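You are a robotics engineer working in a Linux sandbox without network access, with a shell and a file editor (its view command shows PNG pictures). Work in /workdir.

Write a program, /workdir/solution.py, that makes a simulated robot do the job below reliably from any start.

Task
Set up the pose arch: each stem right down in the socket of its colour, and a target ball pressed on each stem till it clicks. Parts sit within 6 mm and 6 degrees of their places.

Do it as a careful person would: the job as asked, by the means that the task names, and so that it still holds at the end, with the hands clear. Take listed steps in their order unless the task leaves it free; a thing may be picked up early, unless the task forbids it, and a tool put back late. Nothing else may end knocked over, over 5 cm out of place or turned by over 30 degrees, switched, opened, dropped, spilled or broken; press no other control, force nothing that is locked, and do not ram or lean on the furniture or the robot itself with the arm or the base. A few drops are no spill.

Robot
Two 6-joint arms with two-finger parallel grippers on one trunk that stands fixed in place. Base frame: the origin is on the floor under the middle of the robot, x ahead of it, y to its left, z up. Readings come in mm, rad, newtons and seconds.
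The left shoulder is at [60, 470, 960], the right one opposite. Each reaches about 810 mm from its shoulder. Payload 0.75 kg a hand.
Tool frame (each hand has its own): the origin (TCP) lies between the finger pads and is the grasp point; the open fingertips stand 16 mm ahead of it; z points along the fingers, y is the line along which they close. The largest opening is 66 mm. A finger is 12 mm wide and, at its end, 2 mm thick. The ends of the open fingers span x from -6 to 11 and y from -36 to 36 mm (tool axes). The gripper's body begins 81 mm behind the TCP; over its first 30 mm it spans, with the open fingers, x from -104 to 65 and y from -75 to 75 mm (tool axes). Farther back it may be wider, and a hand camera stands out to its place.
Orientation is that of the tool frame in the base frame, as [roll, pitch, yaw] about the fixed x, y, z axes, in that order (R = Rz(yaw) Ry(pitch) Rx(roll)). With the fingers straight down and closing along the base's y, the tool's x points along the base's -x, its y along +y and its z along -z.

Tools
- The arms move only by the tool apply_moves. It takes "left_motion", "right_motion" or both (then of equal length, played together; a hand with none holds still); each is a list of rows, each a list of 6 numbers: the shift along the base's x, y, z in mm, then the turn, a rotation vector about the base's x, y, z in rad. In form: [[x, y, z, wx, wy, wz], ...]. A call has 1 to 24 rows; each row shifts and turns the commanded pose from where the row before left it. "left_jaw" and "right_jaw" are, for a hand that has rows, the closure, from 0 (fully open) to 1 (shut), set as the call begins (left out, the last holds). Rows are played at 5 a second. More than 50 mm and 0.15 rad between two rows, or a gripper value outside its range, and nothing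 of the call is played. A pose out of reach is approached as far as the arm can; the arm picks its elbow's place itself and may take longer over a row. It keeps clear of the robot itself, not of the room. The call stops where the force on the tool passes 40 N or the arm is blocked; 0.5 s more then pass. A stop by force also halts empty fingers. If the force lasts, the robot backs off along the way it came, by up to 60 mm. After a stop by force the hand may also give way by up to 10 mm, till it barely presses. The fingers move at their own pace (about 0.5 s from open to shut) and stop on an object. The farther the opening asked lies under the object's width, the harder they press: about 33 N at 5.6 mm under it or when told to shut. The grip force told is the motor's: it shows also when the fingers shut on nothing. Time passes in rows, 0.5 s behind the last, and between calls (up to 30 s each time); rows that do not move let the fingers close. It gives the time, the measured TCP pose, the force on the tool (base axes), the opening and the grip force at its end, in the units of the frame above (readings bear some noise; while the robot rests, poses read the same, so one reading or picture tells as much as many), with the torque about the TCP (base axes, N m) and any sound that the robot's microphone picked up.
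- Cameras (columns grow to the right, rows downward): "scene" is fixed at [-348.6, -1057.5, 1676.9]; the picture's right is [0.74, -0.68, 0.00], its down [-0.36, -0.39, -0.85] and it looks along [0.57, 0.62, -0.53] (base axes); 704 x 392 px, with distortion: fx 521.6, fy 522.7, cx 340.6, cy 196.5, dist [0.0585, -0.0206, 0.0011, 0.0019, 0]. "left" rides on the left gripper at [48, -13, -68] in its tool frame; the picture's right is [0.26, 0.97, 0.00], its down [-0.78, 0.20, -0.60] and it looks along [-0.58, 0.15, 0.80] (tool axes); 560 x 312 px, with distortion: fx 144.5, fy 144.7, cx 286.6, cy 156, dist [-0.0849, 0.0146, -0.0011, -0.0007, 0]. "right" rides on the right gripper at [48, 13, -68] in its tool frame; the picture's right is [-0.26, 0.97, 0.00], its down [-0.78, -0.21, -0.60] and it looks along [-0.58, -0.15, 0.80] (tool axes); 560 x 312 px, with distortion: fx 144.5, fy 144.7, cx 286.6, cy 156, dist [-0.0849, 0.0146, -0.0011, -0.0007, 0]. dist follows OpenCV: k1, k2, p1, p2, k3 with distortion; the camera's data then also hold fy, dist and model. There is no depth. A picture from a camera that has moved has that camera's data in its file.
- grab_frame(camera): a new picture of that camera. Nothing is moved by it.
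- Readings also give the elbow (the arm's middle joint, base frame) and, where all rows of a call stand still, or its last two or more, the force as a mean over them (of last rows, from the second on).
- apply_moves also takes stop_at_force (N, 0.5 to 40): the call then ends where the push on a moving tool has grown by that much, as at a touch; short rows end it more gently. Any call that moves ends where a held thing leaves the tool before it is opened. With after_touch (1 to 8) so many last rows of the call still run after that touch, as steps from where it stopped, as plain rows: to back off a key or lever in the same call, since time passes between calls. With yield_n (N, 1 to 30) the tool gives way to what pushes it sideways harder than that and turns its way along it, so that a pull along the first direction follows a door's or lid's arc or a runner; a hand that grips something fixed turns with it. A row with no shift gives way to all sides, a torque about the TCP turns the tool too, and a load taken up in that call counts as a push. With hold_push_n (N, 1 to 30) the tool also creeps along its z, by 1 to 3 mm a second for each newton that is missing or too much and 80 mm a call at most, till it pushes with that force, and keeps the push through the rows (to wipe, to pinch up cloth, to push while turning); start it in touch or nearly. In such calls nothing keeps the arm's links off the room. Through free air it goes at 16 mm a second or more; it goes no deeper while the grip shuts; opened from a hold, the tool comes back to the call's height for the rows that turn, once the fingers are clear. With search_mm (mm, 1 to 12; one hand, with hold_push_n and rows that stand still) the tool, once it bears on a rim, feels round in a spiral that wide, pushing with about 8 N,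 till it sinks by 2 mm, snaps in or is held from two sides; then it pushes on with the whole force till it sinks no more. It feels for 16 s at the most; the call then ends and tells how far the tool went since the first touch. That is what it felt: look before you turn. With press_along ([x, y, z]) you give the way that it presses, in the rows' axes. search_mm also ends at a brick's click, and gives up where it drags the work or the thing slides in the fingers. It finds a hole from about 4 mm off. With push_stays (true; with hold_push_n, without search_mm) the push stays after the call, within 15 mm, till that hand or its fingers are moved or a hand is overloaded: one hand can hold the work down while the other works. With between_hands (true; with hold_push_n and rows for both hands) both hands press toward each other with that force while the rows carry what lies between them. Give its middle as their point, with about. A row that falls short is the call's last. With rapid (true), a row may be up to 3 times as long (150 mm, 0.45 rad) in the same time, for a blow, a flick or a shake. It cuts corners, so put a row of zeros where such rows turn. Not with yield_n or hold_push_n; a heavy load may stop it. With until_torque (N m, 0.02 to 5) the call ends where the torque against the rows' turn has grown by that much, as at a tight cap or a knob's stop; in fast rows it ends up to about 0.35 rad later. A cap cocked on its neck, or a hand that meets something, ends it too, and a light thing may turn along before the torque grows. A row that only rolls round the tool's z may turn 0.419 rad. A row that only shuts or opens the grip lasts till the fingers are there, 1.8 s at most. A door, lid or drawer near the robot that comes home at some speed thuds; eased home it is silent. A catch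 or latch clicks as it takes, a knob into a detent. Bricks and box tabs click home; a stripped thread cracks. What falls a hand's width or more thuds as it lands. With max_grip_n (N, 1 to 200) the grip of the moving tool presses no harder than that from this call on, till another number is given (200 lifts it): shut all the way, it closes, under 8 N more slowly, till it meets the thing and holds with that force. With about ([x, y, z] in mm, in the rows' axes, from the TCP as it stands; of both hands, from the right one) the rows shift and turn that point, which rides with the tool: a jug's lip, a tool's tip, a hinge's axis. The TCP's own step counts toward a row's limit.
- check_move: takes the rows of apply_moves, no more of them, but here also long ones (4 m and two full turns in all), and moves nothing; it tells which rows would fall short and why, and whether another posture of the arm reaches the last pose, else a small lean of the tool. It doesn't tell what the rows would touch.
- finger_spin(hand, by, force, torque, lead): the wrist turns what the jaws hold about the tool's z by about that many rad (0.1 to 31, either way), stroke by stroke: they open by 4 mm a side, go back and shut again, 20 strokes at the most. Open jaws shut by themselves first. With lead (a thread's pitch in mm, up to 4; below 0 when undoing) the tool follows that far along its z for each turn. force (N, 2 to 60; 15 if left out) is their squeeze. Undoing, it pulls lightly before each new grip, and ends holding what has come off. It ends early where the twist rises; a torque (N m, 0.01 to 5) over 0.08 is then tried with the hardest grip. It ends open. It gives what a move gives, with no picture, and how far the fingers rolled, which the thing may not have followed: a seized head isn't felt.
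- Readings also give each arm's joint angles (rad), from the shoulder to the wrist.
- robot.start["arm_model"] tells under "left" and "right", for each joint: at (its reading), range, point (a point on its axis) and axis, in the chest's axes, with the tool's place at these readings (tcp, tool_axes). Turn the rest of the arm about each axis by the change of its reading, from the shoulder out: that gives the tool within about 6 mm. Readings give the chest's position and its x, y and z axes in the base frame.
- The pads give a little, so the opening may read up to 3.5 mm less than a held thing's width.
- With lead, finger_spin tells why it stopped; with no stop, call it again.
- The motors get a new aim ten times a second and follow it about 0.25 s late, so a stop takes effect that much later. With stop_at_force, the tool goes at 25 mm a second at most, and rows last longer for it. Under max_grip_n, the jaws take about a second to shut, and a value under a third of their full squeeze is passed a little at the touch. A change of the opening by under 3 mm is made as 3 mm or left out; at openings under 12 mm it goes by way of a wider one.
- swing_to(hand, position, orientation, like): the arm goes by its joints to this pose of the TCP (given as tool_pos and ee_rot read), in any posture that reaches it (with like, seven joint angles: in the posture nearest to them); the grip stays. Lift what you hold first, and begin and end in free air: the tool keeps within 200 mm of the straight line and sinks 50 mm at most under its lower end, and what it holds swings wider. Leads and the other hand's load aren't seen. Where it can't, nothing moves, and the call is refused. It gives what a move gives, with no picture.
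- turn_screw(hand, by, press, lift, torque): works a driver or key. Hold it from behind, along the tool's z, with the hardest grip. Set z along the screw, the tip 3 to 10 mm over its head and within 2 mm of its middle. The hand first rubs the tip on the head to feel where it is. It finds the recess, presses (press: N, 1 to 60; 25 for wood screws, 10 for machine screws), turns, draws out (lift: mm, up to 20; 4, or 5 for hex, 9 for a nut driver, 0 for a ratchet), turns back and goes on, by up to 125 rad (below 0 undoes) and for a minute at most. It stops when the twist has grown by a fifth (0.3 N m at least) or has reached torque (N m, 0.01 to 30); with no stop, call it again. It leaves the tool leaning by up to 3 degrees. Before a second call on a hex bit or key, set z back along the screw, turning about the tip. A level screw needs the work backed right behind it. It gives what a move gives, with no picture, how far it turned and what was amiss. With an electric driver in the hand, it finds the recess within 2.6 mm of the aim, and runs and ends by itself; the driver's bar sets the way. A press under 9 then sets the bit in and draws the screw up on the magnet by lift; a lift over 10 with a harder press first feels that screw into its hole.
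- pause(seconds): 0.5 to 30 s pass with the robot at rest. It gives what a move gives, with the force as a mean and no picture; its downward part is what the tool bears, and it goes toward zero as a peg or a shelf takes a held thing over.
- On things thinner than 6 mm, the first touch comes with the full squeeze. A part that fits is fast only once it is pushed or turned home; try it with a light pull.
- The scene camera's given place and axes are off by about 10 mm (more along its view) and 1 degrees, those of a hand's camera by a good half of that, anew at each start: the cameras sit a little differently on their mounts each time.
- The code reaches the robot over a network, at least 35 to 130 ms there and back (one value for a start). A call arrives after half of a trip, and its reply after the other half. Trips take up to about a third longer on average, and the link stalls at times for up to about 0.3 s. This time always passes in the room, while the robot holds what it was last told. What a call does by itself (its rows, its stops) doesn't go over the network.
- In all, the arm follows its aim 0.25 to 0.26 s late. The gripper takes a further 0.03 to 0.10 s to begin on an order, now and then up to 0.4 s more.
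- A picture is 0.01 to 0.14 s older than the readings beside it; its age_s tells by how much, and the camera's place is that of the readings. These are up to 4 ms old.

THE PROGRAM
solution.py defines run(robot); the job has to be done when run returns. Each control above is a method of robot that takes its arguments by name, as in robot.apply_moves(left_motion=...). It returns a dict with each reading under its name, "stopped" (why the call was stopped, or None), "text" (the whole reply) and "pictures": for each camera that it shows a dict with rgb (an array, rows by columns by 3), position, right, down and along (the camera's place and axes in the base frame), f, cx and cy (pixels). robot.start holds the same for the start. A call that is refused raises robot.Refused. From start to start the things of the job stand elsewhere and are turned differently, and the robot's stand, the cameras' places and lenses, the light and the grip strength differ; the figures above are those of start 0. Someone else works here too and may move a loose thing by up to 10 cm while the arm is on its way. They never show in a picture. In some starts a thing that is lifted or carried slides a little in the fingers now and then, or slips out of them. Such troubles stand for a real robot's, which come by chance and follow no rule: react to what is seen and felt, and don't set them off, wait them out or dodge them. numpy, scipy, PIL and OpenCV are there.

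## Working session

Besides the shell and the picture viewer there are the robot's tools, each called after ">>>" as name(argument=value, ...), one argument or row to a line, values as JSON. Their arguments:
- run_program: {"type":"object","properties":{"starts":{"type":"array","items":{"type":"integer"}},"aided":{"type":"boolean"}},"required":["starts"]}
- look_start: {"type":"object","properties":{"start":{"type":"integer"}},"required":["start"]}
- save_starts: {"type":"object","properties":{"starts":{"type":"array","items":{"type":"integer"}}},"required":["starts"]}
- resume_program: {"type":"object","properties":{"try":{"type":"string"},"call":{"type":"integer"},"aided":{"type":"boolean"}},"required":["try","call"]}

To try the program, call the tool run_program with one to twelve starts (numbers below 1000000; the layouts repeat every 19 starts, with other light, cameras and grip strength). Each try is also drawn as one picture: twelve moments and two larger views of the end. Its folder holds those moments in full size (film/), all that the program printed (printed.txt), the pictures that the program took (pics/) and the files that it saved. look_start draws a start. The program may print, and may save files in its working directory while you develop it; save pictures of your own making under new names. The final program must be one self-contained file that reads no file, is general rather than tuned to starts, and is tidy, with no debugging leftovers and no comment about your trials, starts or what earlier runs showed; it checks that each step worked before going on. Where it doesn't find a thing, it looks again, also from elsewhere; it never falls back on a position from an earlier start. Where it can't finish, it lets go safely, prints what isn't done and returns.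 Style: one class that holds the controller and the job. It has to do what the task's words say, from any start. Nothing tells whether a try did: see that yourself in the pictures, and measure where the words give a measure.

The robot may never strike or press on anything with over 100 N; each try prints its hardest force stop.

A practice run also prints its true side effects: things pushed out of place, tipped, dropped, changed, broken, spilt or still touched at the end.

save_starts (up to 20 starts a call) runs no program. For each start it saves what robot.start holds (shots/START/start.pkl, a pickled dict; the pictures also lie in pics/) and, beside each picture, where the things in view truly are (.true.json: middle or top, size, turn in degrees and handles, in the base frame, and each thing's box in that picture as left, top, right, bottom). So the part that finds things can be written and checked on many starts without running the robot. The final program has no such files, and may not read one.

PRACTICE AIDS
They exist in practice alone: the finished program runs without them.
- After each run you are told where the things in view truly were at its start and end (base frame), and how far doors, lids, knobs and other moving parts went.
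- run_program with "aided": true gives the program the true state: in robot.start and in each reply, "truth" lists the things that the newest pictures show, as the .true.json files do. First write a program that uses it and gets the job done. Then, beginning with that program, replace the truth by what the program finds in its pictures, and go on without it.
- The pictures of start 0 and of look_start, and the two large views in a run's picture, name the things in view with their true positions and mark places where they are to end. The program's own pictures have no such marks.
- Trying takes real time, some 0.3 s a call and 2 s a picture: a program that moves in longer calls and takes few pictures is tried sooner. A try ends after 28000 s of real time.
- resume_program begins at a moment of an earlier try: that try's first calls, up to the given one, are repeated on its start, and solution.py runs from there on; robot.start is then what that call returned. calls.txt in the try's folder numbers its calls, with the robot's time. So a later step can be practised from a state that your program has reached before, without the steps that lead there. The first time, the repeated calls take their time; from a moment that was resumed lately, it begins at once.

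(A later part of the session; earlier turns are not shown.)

```bash
cd /workdir && cat src/e_plan.py && cat final.sh mk.sh
```

```text
    # --- planning

    def whim(self):
        """A random share of a plan's merit, so that what has gone wrong again and again is tried another way."""
        return self.random.normal(0, 0.03 * np.clip(self.setbacks - 1, 0, 4))

    def options(self, hand, part, poses, grips, up, width):
        """The ways to hold a part at these poses, indexed by pose, grip, and spin and wrist.

        Each has four postures (at the part, drawn back, raised, raised and drawn back), a merit,
        and the height of the hand's lowest point over the table.
        """
        tools = poses[:, None, None] @ part.spins @ inv(grips)[:, None]
        raised, back = shift(*up * self.RAISE) @ tools, shift(z=-self.BACK)
        q = self.postures(hand, np.stack([tools, tools @ back, raised, raised @ back], -3)).swapaxes(-2, -3)
        merit = np.minimum(ease(q).min(-1), 0.3) - 0.05 * (q[..., 0, 4] < 0)
        points, needs = hand_points(width)
        outer = ConvexHull(points).vertices
        low = (tools[..., 2, :3] @ points[outer].T - needs[outer]).min(-1) + tools[..., 2, 3] - self.table
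        merit[~(np.ptp(q, axis=-2).max(-1) < 0.9) | (low < 0.5)[..., None]] = -1
        shape = (len(poses), len(grips), -1)
        return Record(hand=hand, part=part, width=width, q=q.reshape(shape + (4, 6)), merit=merit.reshape(shape),
                      low=np.repeat(low, 2, -1))

    def first_clear(self, options, pose, grip, margin=0):
        """The postures of the best of the options for one pose and grip that keep clear of everything."""
        q, merit = options.q[pose, grip], options.merit[pose, grip]
        rank = (merit - 0.01 * np.nan_to_num(np.abs(q[:, 0] - self.joints(options.hand)).sum(1))
                + 0.025 * np.minimum(options.low[pose, grip], 7))
        best = (-np.inf, None)
        for k in [k for k in np.argsort(-rank) if merit[k] > 0][:10]:
            if rank[k] < best[0]:
                break
            room = self.room(options.hand, q[k], options.width, skip=[options.part], table=False).min()
            if room > margin and rank[k] - 0.015 * max(14 - room, 0) > best[0]:
                best = rank[k] - 0.015 * max(14 - room, 0), q[k]
        return best[1]

    def fitting(self, hand, part, grips, goal):
        return self.options(hand, part, goal.pose[None], grips, goal.pose[:3, 2], part.opening)

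    def spots(self, part, goal):
        """Poses for laying a part on the free table, and how well it could be fitted from each."""
        poses = np.array([shift(x, y) @ turn("z", yaw) @ part.lying
                          for x in (-215, -175, -135) for y in range(-105, 141, 35) for yaw in range(0, 360, 30)])
        poses = self.arch.pose @ poses[carry(poses, part.hull)[..., 0].min(1) > 15 - TABLE_FRONT]
        points = carry(poses, part.hull).reshape(-1, 3)
        free = np.min([distances(carry(inv(thing.pose), points), body, 80)
                       for thing in self.obstacles([part]) for body in thing.solids], 0).reshape(len(poses), -1).min(1)
        poses, free = poses[free > 18], free[free > 18]
        onward = np.full(len(poses), -1.0)
        for hand in SIDES:
            good = part.grips[part.quality > 0]
            fitting = self.fitting(hand, part, good, goal)
            works = [k for k in range(len(good)) if self.first_clear(fitting, 0, k) is not None]
            if works:
                taking = self.options(hand, part, poses, good[works], UP, part.opening)
                onward = np.maximum(onward, np.minimum(taking.merit.max(2), fitting.merit.max(2)[:, works]).max(1))
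        return poses, np.minimum(onward, 0.005 * free)

    def plan_fitting(self, part, goal, pose=None):
        """A hand, a grip and the postures to take a part (were it at this pose) and fit it at once; or None."""
        grips, choices = part.grips[part.quality > 0], []
        for hand in SIDES:
            taking = (self.options(hand, part, part.pose[None], grips, way_out(part), part.opening) if pose is None else
                      self.options(hand, part, pose[None], grips, UP, part.opening))
            fitting = self.fitting(hand, part, grips, goal)
            merit = np.minimum(taking.merit[0].max(1), fitting.merit[0].max(1))
            choices += [(merit[k] + part.quality[k] + self.whim(), k, taking, fitting)
                        for k in np.flatnonzero(merit > 0.04)]
        for margin, (_, k, taking, fitting) in product((8, 0), sorted(choices, key=lambda choice: -choice[0])):
            stops = self.first_clear(taking, 0, k)
            if stops is not None and self.first_clear(fitting, 0, k, margin) is not None:
                return taking.hand, grips[k], stops
        return None

    def plan_laying(self, hand, goal):
        """The postures to lay the load on the table: if possible flat, and so that it can be fitted from there."""
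        part, grip = self.arms[hand].load, self.arms[hand].grip
        poses, onward = self.spots(part, goal)
        hanging = shift(z=self.table + 2 + max(FINGERTIP, carry(grip, part.hull)[:, 2].max())) @ DOWN @ grip
        hanging = np.array([shift(*pose[:2, 3]) @ turn("z", 30 * k) @ hanging for k, pose in enumerate(poses)])
        makeshift = None
        for resting in [shift(z=drop) @ poses for drop in (0.5, 2, 4, 8)] + [hanging]:
            laying = self.options(hand, part, resting, grip[None], UP, part.opening)
            merit = np.minimum(laying.merit.max((1, 2)), np.maximum(onward, 0.001))
            for k in np.argsort(-merit - 0.1 * onward)[:40]:
                stops = self.first_clear(laying, k, 0) if merit[k] > 0 else None
                if stops is not None and onward[k] > 0 and self.plan_fitting(part, goal, poses[k]):
                    return stops
                makeshift = stops if makeshift is None else makeshift
            if makeshift is not None:
                return makeshift
        raise Setback("there is no place to lay the %s down" % part.name)

    def plan_relay(self, part, goal):
        """A hand, a grip and the postures to take a part and lay it where it can be taken better; or None."""
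        poses, onward = self.spots(part, goal)
        best, choices = np.argsort(-onward)[:90], []
        for hand in SIDES:
            taking = self.options(hand, part, part.pose[None], part.grips, way_out(part), part.opening)
            for k in np.flatnonzero(taking.merit[0].max(1) > 0):
                laying = self.options(hand, part, poses[best], part.grips[k:k + 1], UP, part.opening)
                merit = min(taking.merit[0, k].max(), np.minimum(laying.merit.max((1, 2)), onward[best]).max())
                choices.append((max(merit, 0) + 0.5 * part.quality[k] - (merit <= 0) + self.whim(), k, taking))
        for _, k, taking in sorted(choices, key=lambda choice: -choice[0]):
            stops = self.first_clear(taking, 0, k)
            if stops is not None:
                return taking.hand, part.grips[k], stops
        return None

    def socket(self, colour):
        """The goal for a stem: its pose at home, what holds it there, and how it goes in (in mm and N)."""
        mouth = self.arch.pose @ socket_mouth(colour)
        return Record(colour=colour, takes=self.stems[colour].name, pose=mouth @ shift(z=-SOCKET_DEPTH),
                      holder=self.arch, mouth=mouth, doubt=spread(2.5, 0.8),
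                      depth=SOCKET_DEPTH, entered=SOCKET_DEPTH - 2, nearly_home=12, too_deep=-14, play=1.3, force=12)

    def pin(self, colour):
        """The same for the ball on this stem."""
        top = self.stems[colour].pose @ shift(z=STEM_LENGTH[colour])
        return Record(colour=colour, takes="ball", pose=top @ shift(z=COLLAR_END - PIN_LENGTH),
                      holder=self.stems[colour], mouth=top, doubt=spread((2.5, 2.5, 2), (1, 1, 2)),
                      depth=PIN_LENGTH, entered=5.5, nearly_home=5.5, too_deep=-3, play=1.0, force=24)
#!/bin/bash
cd /workdir; ./mk.sh z_final.py; grep -v "# DBG" solution.py > /tmp/s.py; mv /tmp/s.py solution.py; python -c "import ast;ast.parse(open('/workdir/solution.py').read())"; grep -n "S6\|self.calls\|open(\|pickle" solution.py; wc -l solution.py; awk 'length>125' solution.py | wc -l
#!/bin/bash
cd /workdir/src; cat a_geo.py b_vis.py $(ls b2_*.py 2>/dev/null) d_parts.py c_arm.py $(ls e_*.py 2>/dev/null) $1 > /workdir/solution.py; python -c "import ast;ast.parse(open('/workdir/solution.py').read())"
```

```bash
cd /workdir && cat src/e_find.py && ls runs | tail -12
```

```text
    # --- finding loose parts

    def nearer_hand(self, point):
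        return "left" if point[1] > self.arch.pose[1, 3] + 30 else "right"

    def look_at(self, point, distance, toward):
        """A picture of a point, taken about this way; none if no hand gets there."""
        for hand in sorted(SIDES, key=lambda hand: hand != self.nearer_hand(point)):
            posture = self.viewpoint(hand, point, distance, toward)
            if posture is not None and self.arms[hand].load is None:
                self.travel(hand, posture)
                return [self.look(hand)]
        return []

    def sweep(self, near, count):
        """Yields up to so many pictures of the table, from one place after another, beginning near a point."""
        points = [carry(self.arch.pose, (x, y, BALL_RADIUS)) for x in (-190, -20) for y in range(-420, 451, 145)]
        points.sort(key=lambda point: norm(point - near))
        for toward, point in list(product(((0, 0, -1), (0.7, 0, -1)), points))[:count]:
            yield from self.look_at(point, 250, toward)

    def circle(self, point, distance):
        """Pictures of a point from three sides."""
        return [view for toward in ((0.45, 0.5, -1), (0.45, -0.5, -1), (-0.45, 0, -1))
                for view in self.look_at(point, distance, toward)]

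    def notice_balls(self, view):
        """Notes the balls in a picture that aren't known yet, and tells if there are any."""
        eye, before = view.pose[:3, 3], len(self.balls)
        for place, merit in ball_candidates(view, self.table, self.blockers(view, self.balls)):
            known = [norm(np.cross(ball.pose[:3, 3] - eye, unit(place - eye)))
                     for ball in self.balls if ball.state != "held"]
            if merit > 0.72 and min(known, default=np.inf) > BALL_RADIUS and angle(eye - place, UP) < 55:
                self.balls.append(new_ball(place))
                print("  noticed", carry(inv(self.arch.pose), place), merit)  # DBG
        return len(self.balls) > before

    def orient(self, ball, view, centre):
        """Adds what a picture shows of a resting ball's collar to what is known of it, and gives its axis."""
        ball.evidence = ball.evidence + collar_evidence(view, centre, WAYS)
        lowest = centre[2] - self.table + COLLAR_END * WAYS[:, 2] - COLLAR_RADIUS * norm(WAYS[:, :2], axis=1)
        lying, standing = (np.exp(-0.5 * ((angle(WAYS, -UP) - tilt) / 4) ** 2) for tilt in (BALL_TILT, 0))
        resting = 4 * (lying + standing * (centre[2] > self.table + 21)) - np.abs(lowest - np.clip(lowest, -3, 12))
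        return -likeliest(WAYS, ball.evidence + resting)

    def examine(self, ball):
        """Sees just how a ball lies; forgets it if it isn't there."""
        views = self.circle(ball.pose[:3, 3], 140)
        centre = locate_sphere(views, ball.pose[:3, 3], (6, 6, 6))
        showing = [view for view in views if roundness(view, centre[None])[0] > 0.3]
        twins = [other for other in self.balls if other.state == "loose" and norm(other.pose[:3, 3] - centre) < 20]
        if len(showing) < 2 or twins:
            self.lose(ball)
        else:
            ball.evidence, ball.state = 0.0, "loose"
            for view in showing:
                ball.pose = pointing(centre, self.orient(ball, view, locate_sphere([view], centre, (1, 1, 1))))
            print("  examined", carry(inv(self.arch.pose), centre), "tilt", angle(ball.pose[:3, 2], UP).round(), "yaw", np.degrees(np.arctan2(-ball.pose[1, 2], -ball.pose[0, 2])).round(), len(showing), ball.evidence.max().round(1))  # DBG
        for view in views:
            self.notice_balls(view)

    def lose(self, part):
        """Notes that a part isn't at its known pose any more."""
        print("  lost", part.name, carry(inv(self.arch.pose), part.pose[:3, 3]))  # DBG
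        self.last_seen, part.pose, part.state = carry(part.pose, part.hull.mean(0)), None, "lost"
        self.balls = [ball for ball in self.balls if ball is not part]

    def find_balls(self):
        """Makes sure of how the loose balls lie, and looks for those that are missing."""
        views, bare = self.sweep(self.last_seen, 28), sum(not stem.crowned for stem in self.stems.values())
        while True:
            glimpsed = [ball for ball in self.balls if ball.state == "glimpsed"]
            if glimpsed:
                self.examine(glimpsed[0])
            elif len(self.balls) >= bare - self.balls_gone:
                return
            elif (view := next(views, None)) is None:
                self.balls_gone = bare - len(self.balls)
            else:
                self.notice_balls(view)

    def spot_stem(self, views, stem):
        """The resting pose that best lays a stem on its colour in these pictures; None if they don't show it."""
        socket = Record(solids=[solid(carry(socket_mouth(stem.colour), box(28, 28, (-46, 2))))], pose=self.arch.pose)
        length, layers, poses = STEM_LENGTH[stem.colour] - PIN_LENGTH, [], np.zeros((0, 4, 4))
        for view in views:
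            # The colour says little in front of things that have it too, and its lack little where things may hide it.
            says, denies = (0.2 + 0.8 * mask_out(view, things) for things in (
                [socket, self.leaflet], self.obstacles([self.platform, self.leaflet, stem])))
            layers.append(view.unmasked * np.where(view.colours[stem.colour] > 0.5, says, -denies))
            pixels = np.argwhere(layers[-1] > 0.5)[:, ::-1]
            if len(pixels) > 20:
                poses = np.vstack([poses, resting_poses(view, pixels, length, self.table)])
        if len(poses) == 0:
            return None
        points, merit, most = carry(poses, box(7, 7, np.linspace(2, length - 2, 9))), 0, 0
        for view, layer in zip(views, layers):
            pixels = project(view, points)
            says = sample(layer, pixels) * in_frame(view, pixels)
            size = np.minimum(norm(np.ptp(pixels, axis=1), axis=1), 150)
            merit, most = merit + size * says.mean(1), most + size * np.maximum(np.abs(says).mean(1), 0.5)
        best = np.argmax(merit * (1 + 0.1 * (np.abs(poses[:, 2, 2]) < 0.001)))
        print("  spot", stem.name, len(views), (merit[best] / most[best]).round(2), merit[best].round(), carry(inv(self.arch.pose) @ poses[best], [(0, 0, 0), (0, 0, length)]).ravel())  # DBG
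        return poses[best] if merit[best] > max(0.5 * most[best], 12) else None

    def fit_stem(self, views, stem, spotted):
        """Fits a spotted stem to the pictures, with its pin at the end whose middle shows no colour."""
        shoulder, flat = STEM_LENGTH[stem.colour] - PIN_LENGTH, abs(spotted[2, 2]) < 0.001
        middle, fits = spotted @ shift(z=shoulder / 2), []
        for way, roll in product((0, 180), (0,) if flat else (0, 45)):
            start = middle @ turn("x", way) @ turn("z", roll) @ shift(z=-shoulder / 2)
            found = match(self.sights(views, stem), placed(stem, start), middle,
                          spread((1, 3, 5), (4, 1, 1)) if flat else spread((3, 3, 5), (5, 5, 15)))
            pin = carry(found.pose, np.outer(shoulder + np.arange(1, 4), UP))
            body = Record(solids=stem.solids[:1], pose=found.pose)
            coloured = sum(painted(view, stem.colour, pin, [body])[1].sum() for view in views)
            fits.append((found.share + 0.3 * found.met[1] / (found.seen[1] + 5) - 0.03 * coloured, found))
            print("  fit", way, roll, found.met, found.seen, coloured, round(fits[-1][0], 2))  # DBG
        return max(fits, key=lambda pair: pair[0])[1]

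    def find_stem(self, stem):
        """Looks all over the table for a stem that has gone from its place."""
        for view in self.sweep(self.last_seen, 28):
            views, spotted = [view], self.spot_stem([view], stem)
            if spotted is not None:
                views += self.circle(carry(spotted, stem.spine[5]), 190)
                spotted = self.spot_stem(views, stem)
            if spotted is not None:
                for end, inward in ((0, 1), (10, -1)):
                    views += self.look_at(carry(spotted, stem.spine[end]), 140, inward * spotted[:3, 2] - 1.01 * UP)
                found = self.fit_stem(views, stem, spotted)
                if found.share > 0.5:
                    return self.settle(stem, found.pose)

    def rested(self, part, pose):
        """The same pose, raised if the part would reach into the table."""
        return shift(z=max(0, self.table - carry(pose, part.hull)[:, 2].min())) @ pose

    def settle(self, stem, pose):
        """Notes where a stem has come to rest."""
        home = self.socket(stem.colour).pose
        foot, top = carry(inv(home) @ pose, [(0, 0, 0), (0, 0, 60)])
        stem.pose, stem.state = self.rested(stem, pose), "loose"
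        if foot[2] < 4 and norm(foot[:2]) < 6 and norm(top[:2]) < 6:
            sag = from_step(np.r_[0, 0, 0, np.radians(STEM_LEAN) * unit(np.cross(home[2, :3], UP))])
            stem.pose, stem.state = home @ shift(z=SOCKET_DEPTH / 2) @ sag @ shift(z=-SOCKET_DEPTH / 2), "seated"

    def locate(self, views, part):
        """Where pictures show a part that should be about at its known pose; None if it isn't there."""
        if part.colour is None:
            centre = locate_sphere(views, part.pose[:3, 3], (4, 4, len(views)))
            axes = [self.orient(part, view, centre) for view in views]
            shown = np.mean([roundness(view, centre[None]) for view in views])
            return pointing(centre, axes[-1]) if shown > 0.3 else None
        if part.state == "racked":
            found = self.sight(views[0], self.rack, spread(2.5, 0.8))
            pose = part.pose if found is None else found.pose @ rack_cup(part.colour)
            spine = carry(pose, part.spine[:-2])
            in_sight, shown = painted(views[0], part.colour, spine, self.blockers(views[0], [part]))
            return pose if 2 * shown.sum() >= in_sight.sum() else None
        pivot = shift(*carry(part.pose, part.spine.mean(0)))
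        found = match(self.sights(views, part), part, pivot, spread((5, 5, len(views)), (1, 1, 8)))
        print("  locate", found.met, found.seen)  # DBG
        return found.pose if found.share > 0.5 and found.count > 15 else None

    def inspect(self, stem):
        """Looks whether a stem still stands right down in its socket."""
        socket = self.socket(stem.colour)
        views = self.look_at(carry(stem.pose, stem.spine[7]), 190, (1, 0, -0.8))
        if views:
            arch = match(self.sights(views, self.arch), self.arch, socket.mouth, spread(4, 1))
            seat = arch.pose @ inv(self.arch.pose) @ stem.pose
            found = match(self.sights(views, stem), placed(stem, seat), seat, spread((0.5, 0.5, 6), 1.5))
            print("  inspect", stem.name, arch.share, found.met, found.seen, to_step(inv(seat) @ found.pose) * S6)  # DBG
            self.settle(stem, stem.pose @ inv(seat) @ found.pose)
            if found.met[0] < 0.3 * found.seen[0]:
                self.lose(stem)
039_start5025
039_start5026
039_start5027
040_start5018
040_start5024
040_start5028
040_start5029
040_start5030
040_start5031
040_start5032
040_start5033
040_start5034
```

```bash
cd /workdir && for s in 5028 5033; do echo == $s; grep -v "^   push\|^  aim\|^  grip\|^  change\|^  width\|^  loc" runs/040_start$s/log.txt | cut -c1-170 | sed -n 1,140p | grep -v "^ *\[" | head -110; done
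```

```text
== 5028
leaflet [ 110. -125.    0.    0.    0.   -4.]
plate [-130. -285.    0.    0.    0.   -0.] 0.13461018
  noticed [ -75.78 -261.45   17.  ] 0.9484689831733704
  noticed [  17.35 -237.94   17.  ] 0.9186077117919922
  noticed [  40.52 -394.07   17.  ] 0.9238951206207275
plate [-140. -280.    0.    0.    0.   -0.] 0.39459312
  noticed [-234.59 -386.26   17.  ] 0.9251953959465027
  noticed [  59.08 -465.53   17.  ] 0.7752046585083008
plate [-135. -280.    0.    0.    0.    0.] 0.27012813
plate [-140. -280.    0.    0.    0.    0.] 0.46178317
plate [-135. -290.    0.    0.    0.    4.] 0.05161559
plate [-140. -285.    0.    0.    0.    0.] 0.27085316
t 87.9 real 105 calls 64 table 741.4 arch [504.89 -66.98 741.42   0.     0.     0.25] rack-arch [-139.73  288.87    0.      0.      0.     -0.12]
left off [-1.09  0.24  0.1   3.55  1.46 -0.53] mount [ 53.01 -13.97 -77.99] [-0.01 -0.03 -0.03 -0.29  0.03 -0.01] n 8 chi [0.6 0.7 0.5 1.2 1.2 0.6 0.8 1.1] bias [ 1.6  3.
right off [-0.01 -0.46  0.51  1.43  0.01 -4.22] mount [ 38.73  10.35 -64.47] [ 0.02  0.08  0.26 -0.3   0.07 -0.06] n 10 chi [0.4 1.2 1.2 1.1 0.6 0.6 0.6 0.6 2.1 1.5] bias
take green stem right [  58.35    0.     41.95   -0.   -123.01   -0.  ] [ 0.96  0.94  1.21  1.38  0.52 -1.67] 64
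  PECK green right stem 0 in spot -0.50 0.07 at -0.59 0.39 z -1.43 slope 1.12 101
  seated [71.  7.] [81. 13.] [ 0.15 -0.52  0.89  0.29 -0.04 -0.05]
take yellow stem left [  58.35    0.     41.95   -0.   -123.01   -0.  ] [ 0.06  0.45  2.28 -1.35  1.04  2.68] 105
  PECK yellow left stem 0 in spot -0.50 -0.07 at -0.57 -0.86 z -0.88 slope 0.80 145
  seated [27.  7.] [32.  8.] [ 0.01 -0.15  1.5  -1.46 -0.15  0.06]
take red stem left [  38.56    0.     56.79   -0.   -145.01   -0.  ] [-0.91  0.77  1.33  0.29  1.52 -2.6 ] 149
  PECK red left stem 0 in spot -0.49 -0.08 at -0.88 0.24 z -1.48 slope 1.21 192
  seated [13.  9.] [20. 13.] [ 0.    0.09 -0.95 -0.2   0.31 -0.05]
take purple stem left [  55.      0.     46.77   -0.   -123.01   -0.  ] [-0.07  0.45  2.28 -1.46  0.99  2.67] 196
lay purple stem left [-175.    -35.     12.4  -127.29  127.29   -0.  ] 207
take purple stem right [  62.89    0.     29.05   -0.   -105.01   -0.  ] [ 1.03  0.86  1.26 -0.18  1.25 -0.42] 220
  PECK purple right stem 0 miss spot -0.50 0.06 at -0.27 -0.41 z 32.87 slope 0.58 260
  PECK purple right stem 1 miss spot -1.77 -0.04 at -3.02 0.62 z 32.94 slope 0.58 266
  PECK purple right stem 2 miss spot 1.02 0.13 at -0.36 -0.24 z 33.07 slope 0.58 273
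  PECK purple right stem 3 miss spot 1.52 0.07 at 0.17 -0.37 z 33.02 slope 0.58 280
  PECK purple right stem 4 miss spot 1.77 0.04 at 1.87 0.79 z 32.56 slope 0.58 289
  PECK purple right stem 5 miss spot -1.77 -0.04 at -2.08 2.52 z 32.76 slope 0.58 297
  PECK purple right stem 6 miss spot -1.77 -0.04 at -2.15 2.38 z 32.86 slope 0.58 304
  PECK purple right stem 7 miss spot -1.77 -0.04 at -1.21 -0.55 z 33.02 slope 0.58 315
  PECK purple right stem 8 miss spot 1.96 -0.49 at 1.24 -0.11 z 32.46 slope 0.58 324
  PECK purple right stem 9 miss spot -2.26 0.02 at -1.97 0.89 z 32.65 slope 0.58 332
  PECK purple right stem 10 miss spot 3.50 -0.17 at 0.78 1.30 z 30.85 slope 0.58 342
  PECK purple right stem 11 in spot 3.50 -0.17 at 3.27 2.95 z 4.10 slope 0.58 360
  seated [43. 11.] [46. 11.] [-0.06  1.9   4.41 -0.06 -0.86  0.52]
take purple stem right [  55.      0.     39.77   -0.   -123.01   -0.  ] [ 0.62  0.83  1.11 -0.34  1.42  2.34] 364
  PECK purple right stem 0 in spot -0.50 0.07 at -0.11 0.62 z 0.49 slope 0.91 413
  seated [34.  7.] [38. 15.] [ 0.21  0.2  -0.6   0.42  0.81 -1.16]
take blue stem left [  58.35    0.     48.95   -0.   -123.01   -0.  ] [-0.21  0.45  2.25 -1.57  0.93  2.62] 417
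lay blue stem left [-215.    -70.     12.4   127.29 -127.29    0.  ] 431
take blue stem right [  58.35    0.     48.95   -0.   -123.01   -0.  ] [ 1.11  0.91  1.28 -0.27  1.48 -0.3 ] 444
  lost blue stem [-214.76 -122.75    7.72]
things near the blue stem aren't where they were
  spot blue stem 1 1.0 70.0 [-173.03   37.71    5.95 -172.59  -56.99    5.95]
  spot blue stem 4 1.0 337.0 [-173.03   37.71    5.95 -172.59  -56.99    5.95]
  fit 0 0 [224.   9.] [285.  37.] 7 0.58
  fit 180 0 [223.  17.] [286.  30.] 2 0.85
take blue stem right [  62.82    0.     40.89   -0.   -115.01   -0.  ] [ 1.08  1.09  0.84 -0.23  1.59 -0.4 ] 480
lay blue stem right [-215.    -70.     12.4   -90.01  155.9    -0.  ] 497
take blue stem right [  58.35    0.     48.95   -0.   -123.01   -0.  ] [ 0.99  0.97  1.15 -0.06  1.59  0.02] 509
  PECK blue right stem 0 in spot -0.50 0.05 at -0.12 -0.05 z -0.07 slope 1.02 547
  seated [20. 10.] [28. 12.] [ 0.06  0.09 -0.59  1.58 -0.05  0.01]
  examined [ -77.61 -260.25   13.99] tilt 72.0 yaw -97.0 3 26.7
  examined [  19.49 -236.01   15.27] tilt 72.0 yaw 163.0 3 41.1
  examined [  41.56 -394.01   14.66] tilt 73.0 yaw -145.0 3 53.4
  examined [-234.09 -387.49   14.5 ] tilt 71.0 yaw 38.0 3 17.9
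  examined [  61.65 -462.77   15.18] tilt 74.0 yaw 9.0 3 0.6
take ball right [   3.      0.      6.5    -0.   -105.01   -0.  ] [ 0.34  0.74  1.47 -0.02  0.87  0.7 ] 598
  PECK green right ball 0 miss spot -0.50 0.07 at -0.92 -0.22 z 9.34 slope 0.21 632
   #643 text: heard: snap
  PECK green right ball 1 in spot 0.50 -0.07 at 0.56 0.15 z -0.01 slope 0.21 643
  lost ball [ -1.53   1.81 204.34]
  crowned [17. 28. 24.] [32. 32. 27.] [ 1.36  0.75 -0.04 -0.08 -0.41 -1.78]
take ball right [   3.      0.      6.5    -0.   -105.01   -0.  ] [ 0.32  0.57  1.83  0.12  0.83 -1.19] 647
   #687 text: heard: snap
  PECK blue right ball 0 in spot -0.50 0.06 at 0.01 0.28 z -0.89 slope 0.17 687
  lost ball [ -40.36 -101.69  160.02]
  crowned [33. 29. 24.] [35. 34. 27.] [-0.27 -1.47 -0.22 -0.53 -1.78 -0.59]
take ball right [  3.     0.     6.5   -0.   -92.01  -0.  ] [-0.01  0.63  1.72  0.14  0.52 -0.67] 691
   #731 text: heard: snap
  PECK yellow right ball 0 in spot -0.50 0.06 at -1.23 -0.46 z -0.62 slope 0.02 731
  lost ball [-39.74 103.42 160.24]
  crowned [40. 33. 23.] [42. 35. 30.] [-1.27  1.56 -0.4  -0.59 -0.36  1.75]
take ball right [   3.      0.      6.5    -0.   -118.01   -0.  ] [-0.2   0.73  1.53  0.27  0.74  2.72] 735
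   #776 text: heard: snap
  PECK purple right ball 0 in spot -0.50 0.05 at -1.13 -0.61 z -0.48 slope 0.48 776
  lost ball [   2.2  -184.48  103.96]
  crowned [23. 31. 20.] [30. 36. 25.] [ 2.7   0.06 -0.07  0.97 -0.06 -2.37]
take ball right [   3.      0.      6.5    -0.   -105.01   -0.  ] [-0.    0.23  2.53  0.1   0.51  2.48] 780
lay ball right [-208.94  -38.5    26.62 -161.15   43.18   43.18] 797
  examined [-214.96  -31.84   14.65] tilt 72.0 yaw -32.0 3 31.5
take ball left [   3.      0.      9.     -0.   -105.01   -0.  ] [-1.08  1.12  0.7  -0.34  1.18  2.61] 818
the left arm can't follow the line
take ball left [   3.      0.      9.     -9.27 -117.22  -15.43] [-1.07  0.95  1.09  2.67 -0.84 -0.15] 832
   #875 text: heard: snap
  PECK red left ball 0 in spot -0.50 -0.06 at 0.40 0.59 z 0.39 slope 0.19 875
  lost ball [  1.69 183.45 101.82]
  crowned [13. 24. 14.] [14. 28. 22.] [ 3.13 -0.42 -1.41 -0.07  0.23  0.36]
  inspect red stem 0.9204545454545454 [25. 23. 10.] [26. 24. 18.] [ 0.19  0.17  0.32 -0.2   2.22 -0.23]
  inspect yellow stem 0.90625 [15. 28.  8.] [22. 32. 14.] [ 0.27 -0.04 -0.89 -0.59  0.08  1.14]
  inspect green stem 0.8952380952380953 [12. 28. 13.] [17. 32. 16.] [ 0.11  0.03 -0.29 -0.11  0.65 -0.12]
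  inspect blue stem 0.839572192513369 [ 5. 25.  7.] [10. 33.  8.] [ 0.16 -0.05 -0.69  0.84  0.02 -0.22]
  inspect purple stem 0.8754863813229572 [15. 25. 16.] [20. 28. 18.] [ 0.18  0.    0.65  0.19  1.17 -0.43]
The pose arch is set up.
== 5033
leaflet [160. -80.   0.   0.   0. -12.]
leaflet [160. -95.   0.   0.   0.  -8.]
plate [-135. -280.    0.    0.    0.    0.] 0.16106081
  noticed [ -19.65 -260.61   17.  ] 0.8891787528991699
  noticed [ -17.38 -362.63   17.  ] 0.9177937507629395
plate [-140. -280.    0.    0.    0.   -0.] 0.42519048
  noticed [-206.48 -373.4    17.  ] 0.9457945823669434
  noticed [-203.01 -307.42   17.  ] 0.9397919774055481
  noticed [-129.16  -43.93   17.  ] 0.8794348835945129
plate [-135. -280.    0.    0.    0.    0.] 0.20875767
plate [-140. -280.    0.    0.    0.   -0.] 0.46423107
plate [-120. -340.    0.    0.    0.    4.] 0.0009196326
plate [-140. -275.    0.    0.    0.   -0.] 0.42031115
t 92.0 real 107 calls 68 table 740.6 arch [607.77 -16.46 740.55   0.     0.     0.41] rack-arch [-139.39  291.19    0.      0.      0.      0.12]
left off [-0.46  0.35 -0.36  2.    1.66  1.57] mount [ 47.14 -16.44 -69.85] [ 0.07  0.13  0.02  0.18 -0.28  0.03] n 10 chi [0.5 1.  3.2 0.8 1.  0.4 0.7 1.  1.4 0.8] bias 
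right off [ 0.93  0.25 -0.35 -1.05 -0.28  1.29] mount [ 43.74  21.26 -68.77] [-0.01  0.06  0.14  0.27  0.15  0.02] n 11 chi [0.8 0.9 1.  0.7 1.  0.5 0.6 0.6 1.5 2.  0.4] 
take green stem left [  58.35    0.     48.95   -0.   -123.01   -0.  ] [-0.89  0.54  2.03  1.75  0.71 -2.5 ] 68
lay green stem left [-175.     35.     12.4   180.01   -0.     -0.  ] 83
take green stem right [  58.35    0.     48.95   -0.   -123.01   -0.  ] [ 1.08  0.99  1.09 -0.65  0.89 -1.69] 93
  lost green stem [-112.75   35.36    7.5 ]
things near the green stem aren't where they were
  spot green stem 1 0.77 70.0 [-200.69  127.34   10.06  -92.22  113.4    44.67]
  spot green stem 4 0.91 334.0 [ -87.58  126.58    5.95 -202.27  125.6     5.95]
  fit 0 0 [226.  30.] [258.  42.] 0 1.04
  fit 180 0 [225.  12.] [262.  28.] 2 0.87
take green stem left [  58.35    0.     48.95   -0.   -123.01   -0.  ] [-0.92  0.74  1.63  0.85  0.58  1.47] 126
lay green stem left [-175.     35.     12.4   180.01   -0.     -0.  ] 141
take green stem right [  58.35    0.     48.95   -0.   -123.01   -0.  ] [ 1.08  0.99  1.09 -0.66  0.9  -1.69] 157
  PECK green right stem 0 in spot -0.49 0.11 at 0.27 -1.64 z 0.51 slope 0.93 201
  seated [33.  1.] [36.  1.] [ 0.13  0.17 -0.01 -0.12  0.32 -0.02]
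take yellow stem left [  58.35    0.     41.95   -0.   -123.01   -0.  ] [ 0.17  0.63  1.86 -1.13  1.18  2.42] 205
  PECK yellow left stem 0 in spot -0.49 -0.09 at -0.59 0.11 z -1.16 slope 0.93 244
  seated [26. 13.] [31. 13.] [ 0.13 -0.21 -0.56 -1.56 -0.    0.2 ]
take red stem left [  38.56    0.     56.79   -0.   -145.01   -0.  ] [-0.71  0.87  1.13  0.41  1.54 -2.42] 248
  PECK red left stem 0 in spot -0.49 -0.10 at -2.89 0.18 z 0.51 slope 1.20 283
  seated [15. 11.] [20. 15.] [ 0.05  0.16 -0.47  0.03  0.3  -0.31]
take purple stem left [  59.19    0.     39.2    -0.   -115.01   -0.  ] [ 0.11  0.69  1.86 -1.28  1.23  2.49] 287
lay purple stem left [-215.     70.     12.4  -173.88  -46.59    0.  ] 298
take purple stem right [  59.19    0.     39.2    -0.   -115.01   -0.  ] [ 1.08  0.88  1.27 -0.38  0.66 -2.32] 310
   #330 text: stopped in row 7 (right hand): the held thing left the tool; the commanded pose is now the measured one
the right arm stopped in row 7 (right hand): the held thing left the tool; the commanded pose is now the measured one
  lost purple stem [-60.96 -12.92 112.78]
  spot purple stem 1 0.96 44.0 [-158.08  -26.55    5.95 -171.51 -100.03    5.95]
  spot purple stem 4 1.0 237.0 [-174.13 -101.6     5.95 -160.28  -28.2     5.95]
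  fit 0 0 [146.   9.] [223.  34.] 4 0.55
  fit 180 0 [145.  26.] [220.  42.] 1 0.79
take purple stem right [  59.19    0.     39.2    -0.   -115.01   -0.  ] [0.63 0.7  1.66 0.61 0.54 1.89] 354
  noticed [-132.53 -103.58   17.  ] 0.9595546722412109
things near the purple stem aren't where they were
take purple stem right [  59.19    0.     39.2    -0.   -115.01   -0.  ] [0.63 0.7  1.66 0.6  0.54 1.9 ] 364
   #403 text: stopped in row 3 (right hand): the held thing left the tool; the commanded pose is now the measured one
the right arm stopped in row 3 (right hand): the held thing left the tool; the commanded pose is now the measured one
  PECK purple right stem 0 miss spot -0.49 0.10 at -0.74 0.17 z -29.07 slope 0.59 403
  lost purple stem [-23.91 -88.37  20.07]
the purple stem has jumped out of the grip
  spot purple stem 1 0.88 20.0 [  48.74 -171.8     5.95    5.45 -110.93    5.95]
  spot purple stem 4 0.49 104.0 [   7.69 -169.1    67.38  -36.01 -117.03   98.33]
  spot purple stem 1 0.89 24.0 [  30.66 -197.59    5.95    7.02 -126.73    5.95]
  spot purple stem 4 0.63 70.0 [   5.52 -126.54   27.24   -2.98 -169.14   88.01]
  fit 0 0 [104.  38.] [162.  67.] 0 0.78
  fit 0 45 [51. 40.] [113.  74.] 11 0.31
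  fit 180 0 [109.   0.] [176.   0.] 0 0.62
  fit 180 45 [54.  0.] [156.   0.] 0 0.35
take blue stem left [  66.75    0.     30.08   -0.   -105.01   -0.  ] [ 0.03  0.78  1.84 -1.46  1.32  2.58] 438
lay blue stem left [-175.     70.     12.4  -173.88  -46.59    0.  ] 452
take blue stem right [  58.35    0.     48.95   -0.   -123.01   -0.  ] [ 1.04  0.92  1.25 -0.56  0.54 -2.2 ] 461
  PECK blue right stem 0 in spot -0.49 0.11 at -0.63 -0.39 z -1.37 slope 1.01 506
  seated [22. 13.] [27. 15.] [ 0.06  0.04  0.71  1.6  -0.14 -0.04]
  examined [ -18.3  -261.22   14.66] tilt 72.0 yaw -119.0 3 31.1
  examined [ -15.72 -362.66   14.15] tilt 72.0 yaw 43.0 3 19.8
  examined [-207.52 -374.98   14.09] tilt 73.0 yaw 9.0 3 26.8
  examined [-204.18 -307.8    13.47] tilt 73.0 yaw -16.0 3 22.8
  lost ball [-129.09  -43.6    16.75]
  examined [-137.45 -100.38   14.25] tilt 73.0 yaw 148.0 3 37.4
take ball right [   3.      0.      6.5    -0.   -105.01   -0.  ] [ 0.7   0.88  1.2  -0.01  1.03  1.25] 566
   #605 text: heard: snap
  PECK green right ball 0 in spot -0.55 -0.12 at -0.45 0.02 z -0.12 slope 0.14 605
  lost ball [ -2.67   1.77 202.25]
  crowned [36. 30. 19.] [38. 31. 25.] [-0.11  0.84 -1.45  0.13 -1.07  2.05]
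take ball right [   3.      0.      9.     -0.   -105.01   -0.  ] [ 0.33  0.96  1.01  0.04  1.12 -0.75] 609
  PECK blue right ball 0 miss spot -0.48 0.12 at -0.53 1.39 z 8.81 slope 0.15 641
  PECK blue right ball 1 miss spot -0.55 -0.12 at -1.27 0.06 z 8.80 slope 0.15 646
  PECK blue right ball 2 miss spot 0.24 -0.06 at -0.52 -0.34 z 8.87 slope 0.15 656
  PECK blue right ball 3 miss spot 0.79 0.06 at 0.42 0.01 z 8.94 slope 0.15 665
   #679 text: heard: snap
  PECK blue right ball 4 in spot -2.55 0.12 at -1.92 -0.81 z -0.23 slope 0.15 679
  lost ball [ -40.64 -103.05  159.43]
  crowned [40. 30. 23.] [40. 32. 25.] [-1.07 -2.01 -0.45  0.56 -0.2  -1.62]
take ball right [   3.      0.      6.5    -0.   -105.01   -0.  ] [ 0.38  0.49  1.99  0.03  0.71 -2.51] 683
   #725 text: heard: snap
  PECK yellow right ball 0 in spot -0.49 0.12 at -0.31 0.44 z -0.58 slope 0.14 725
  lost ball [-42.47 101.48 158.13]
  crowned [41. 32. 20.] [41. 33. 23.] [-2.79  1.73 -1.43 -0.66 -0.66  1.52]
take ball right [   3.      0.      6.5    -0.   -118.01   -0.  ] [0.12 0.8  1.36 0.13 0.83 2.41] 729
  PECK purple right ball 0 miss spot -0.55 -0.12 at -1.35 -1.75 z 9.14 slope 0.27 761
  PECK purple right ball 1 miss spot -0.48 0.12 at -1.18 -0.17 z 9.01 slope 0.27 770
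   #785 text: heard: snap
  PECK purple right ball 2 in spot 0.24 -0.06 at 1.03 0.38 z -0.37 slope 0.27 785
  lost ball [  -0.06 -184.48  103.15]
  crowned [21. 24. 19.] [33. 31. 24.] [ 2.05 -2.06  0.6   0.41 -0.06 -1.57]
take ball right [   3.      0.      9.    -10.54 -104.33  -13.74] [ 0.3   0.45  2.06 -0.22  0.72 -2.6 ] 789
lay ball right [-208.12   -3.5    26.18 -159.39   -0.     42.71] 807
  examined [-215.19    2.06   13.56] tilt 70.0 yaw -1.0 3 30.3
take ball left [   3.      0.      9.     -0.   -118.01   -0.  ] [-1.01  1.02  0.91  0.09  1.11  2.06] 826
   #869 text: heard: snap
  PECK red left ball 0 in spot -0.49 -0.09 at -0.65 0.21 z -0.54 slope 0.29 869
  lost ball [  1.1  183.21 103.57]
  crowned [12. 28. 18.] [15. 31. 23.] [ 3.39 -0.01 -0.14 -0.26 -0.01  0.57]
  inspect red stem 0.9 [24. 21. 10.] [26. 22. 17.] [ 0.24  0.27  0.18 -0.81  2.74  0.51]
  inspect yellow stem 0.9587155963302753 [22. 30. 11.] [26. 31. 17.] [ 0.2  -0.26 -1.26 -0.47  0.37  1.09]
```

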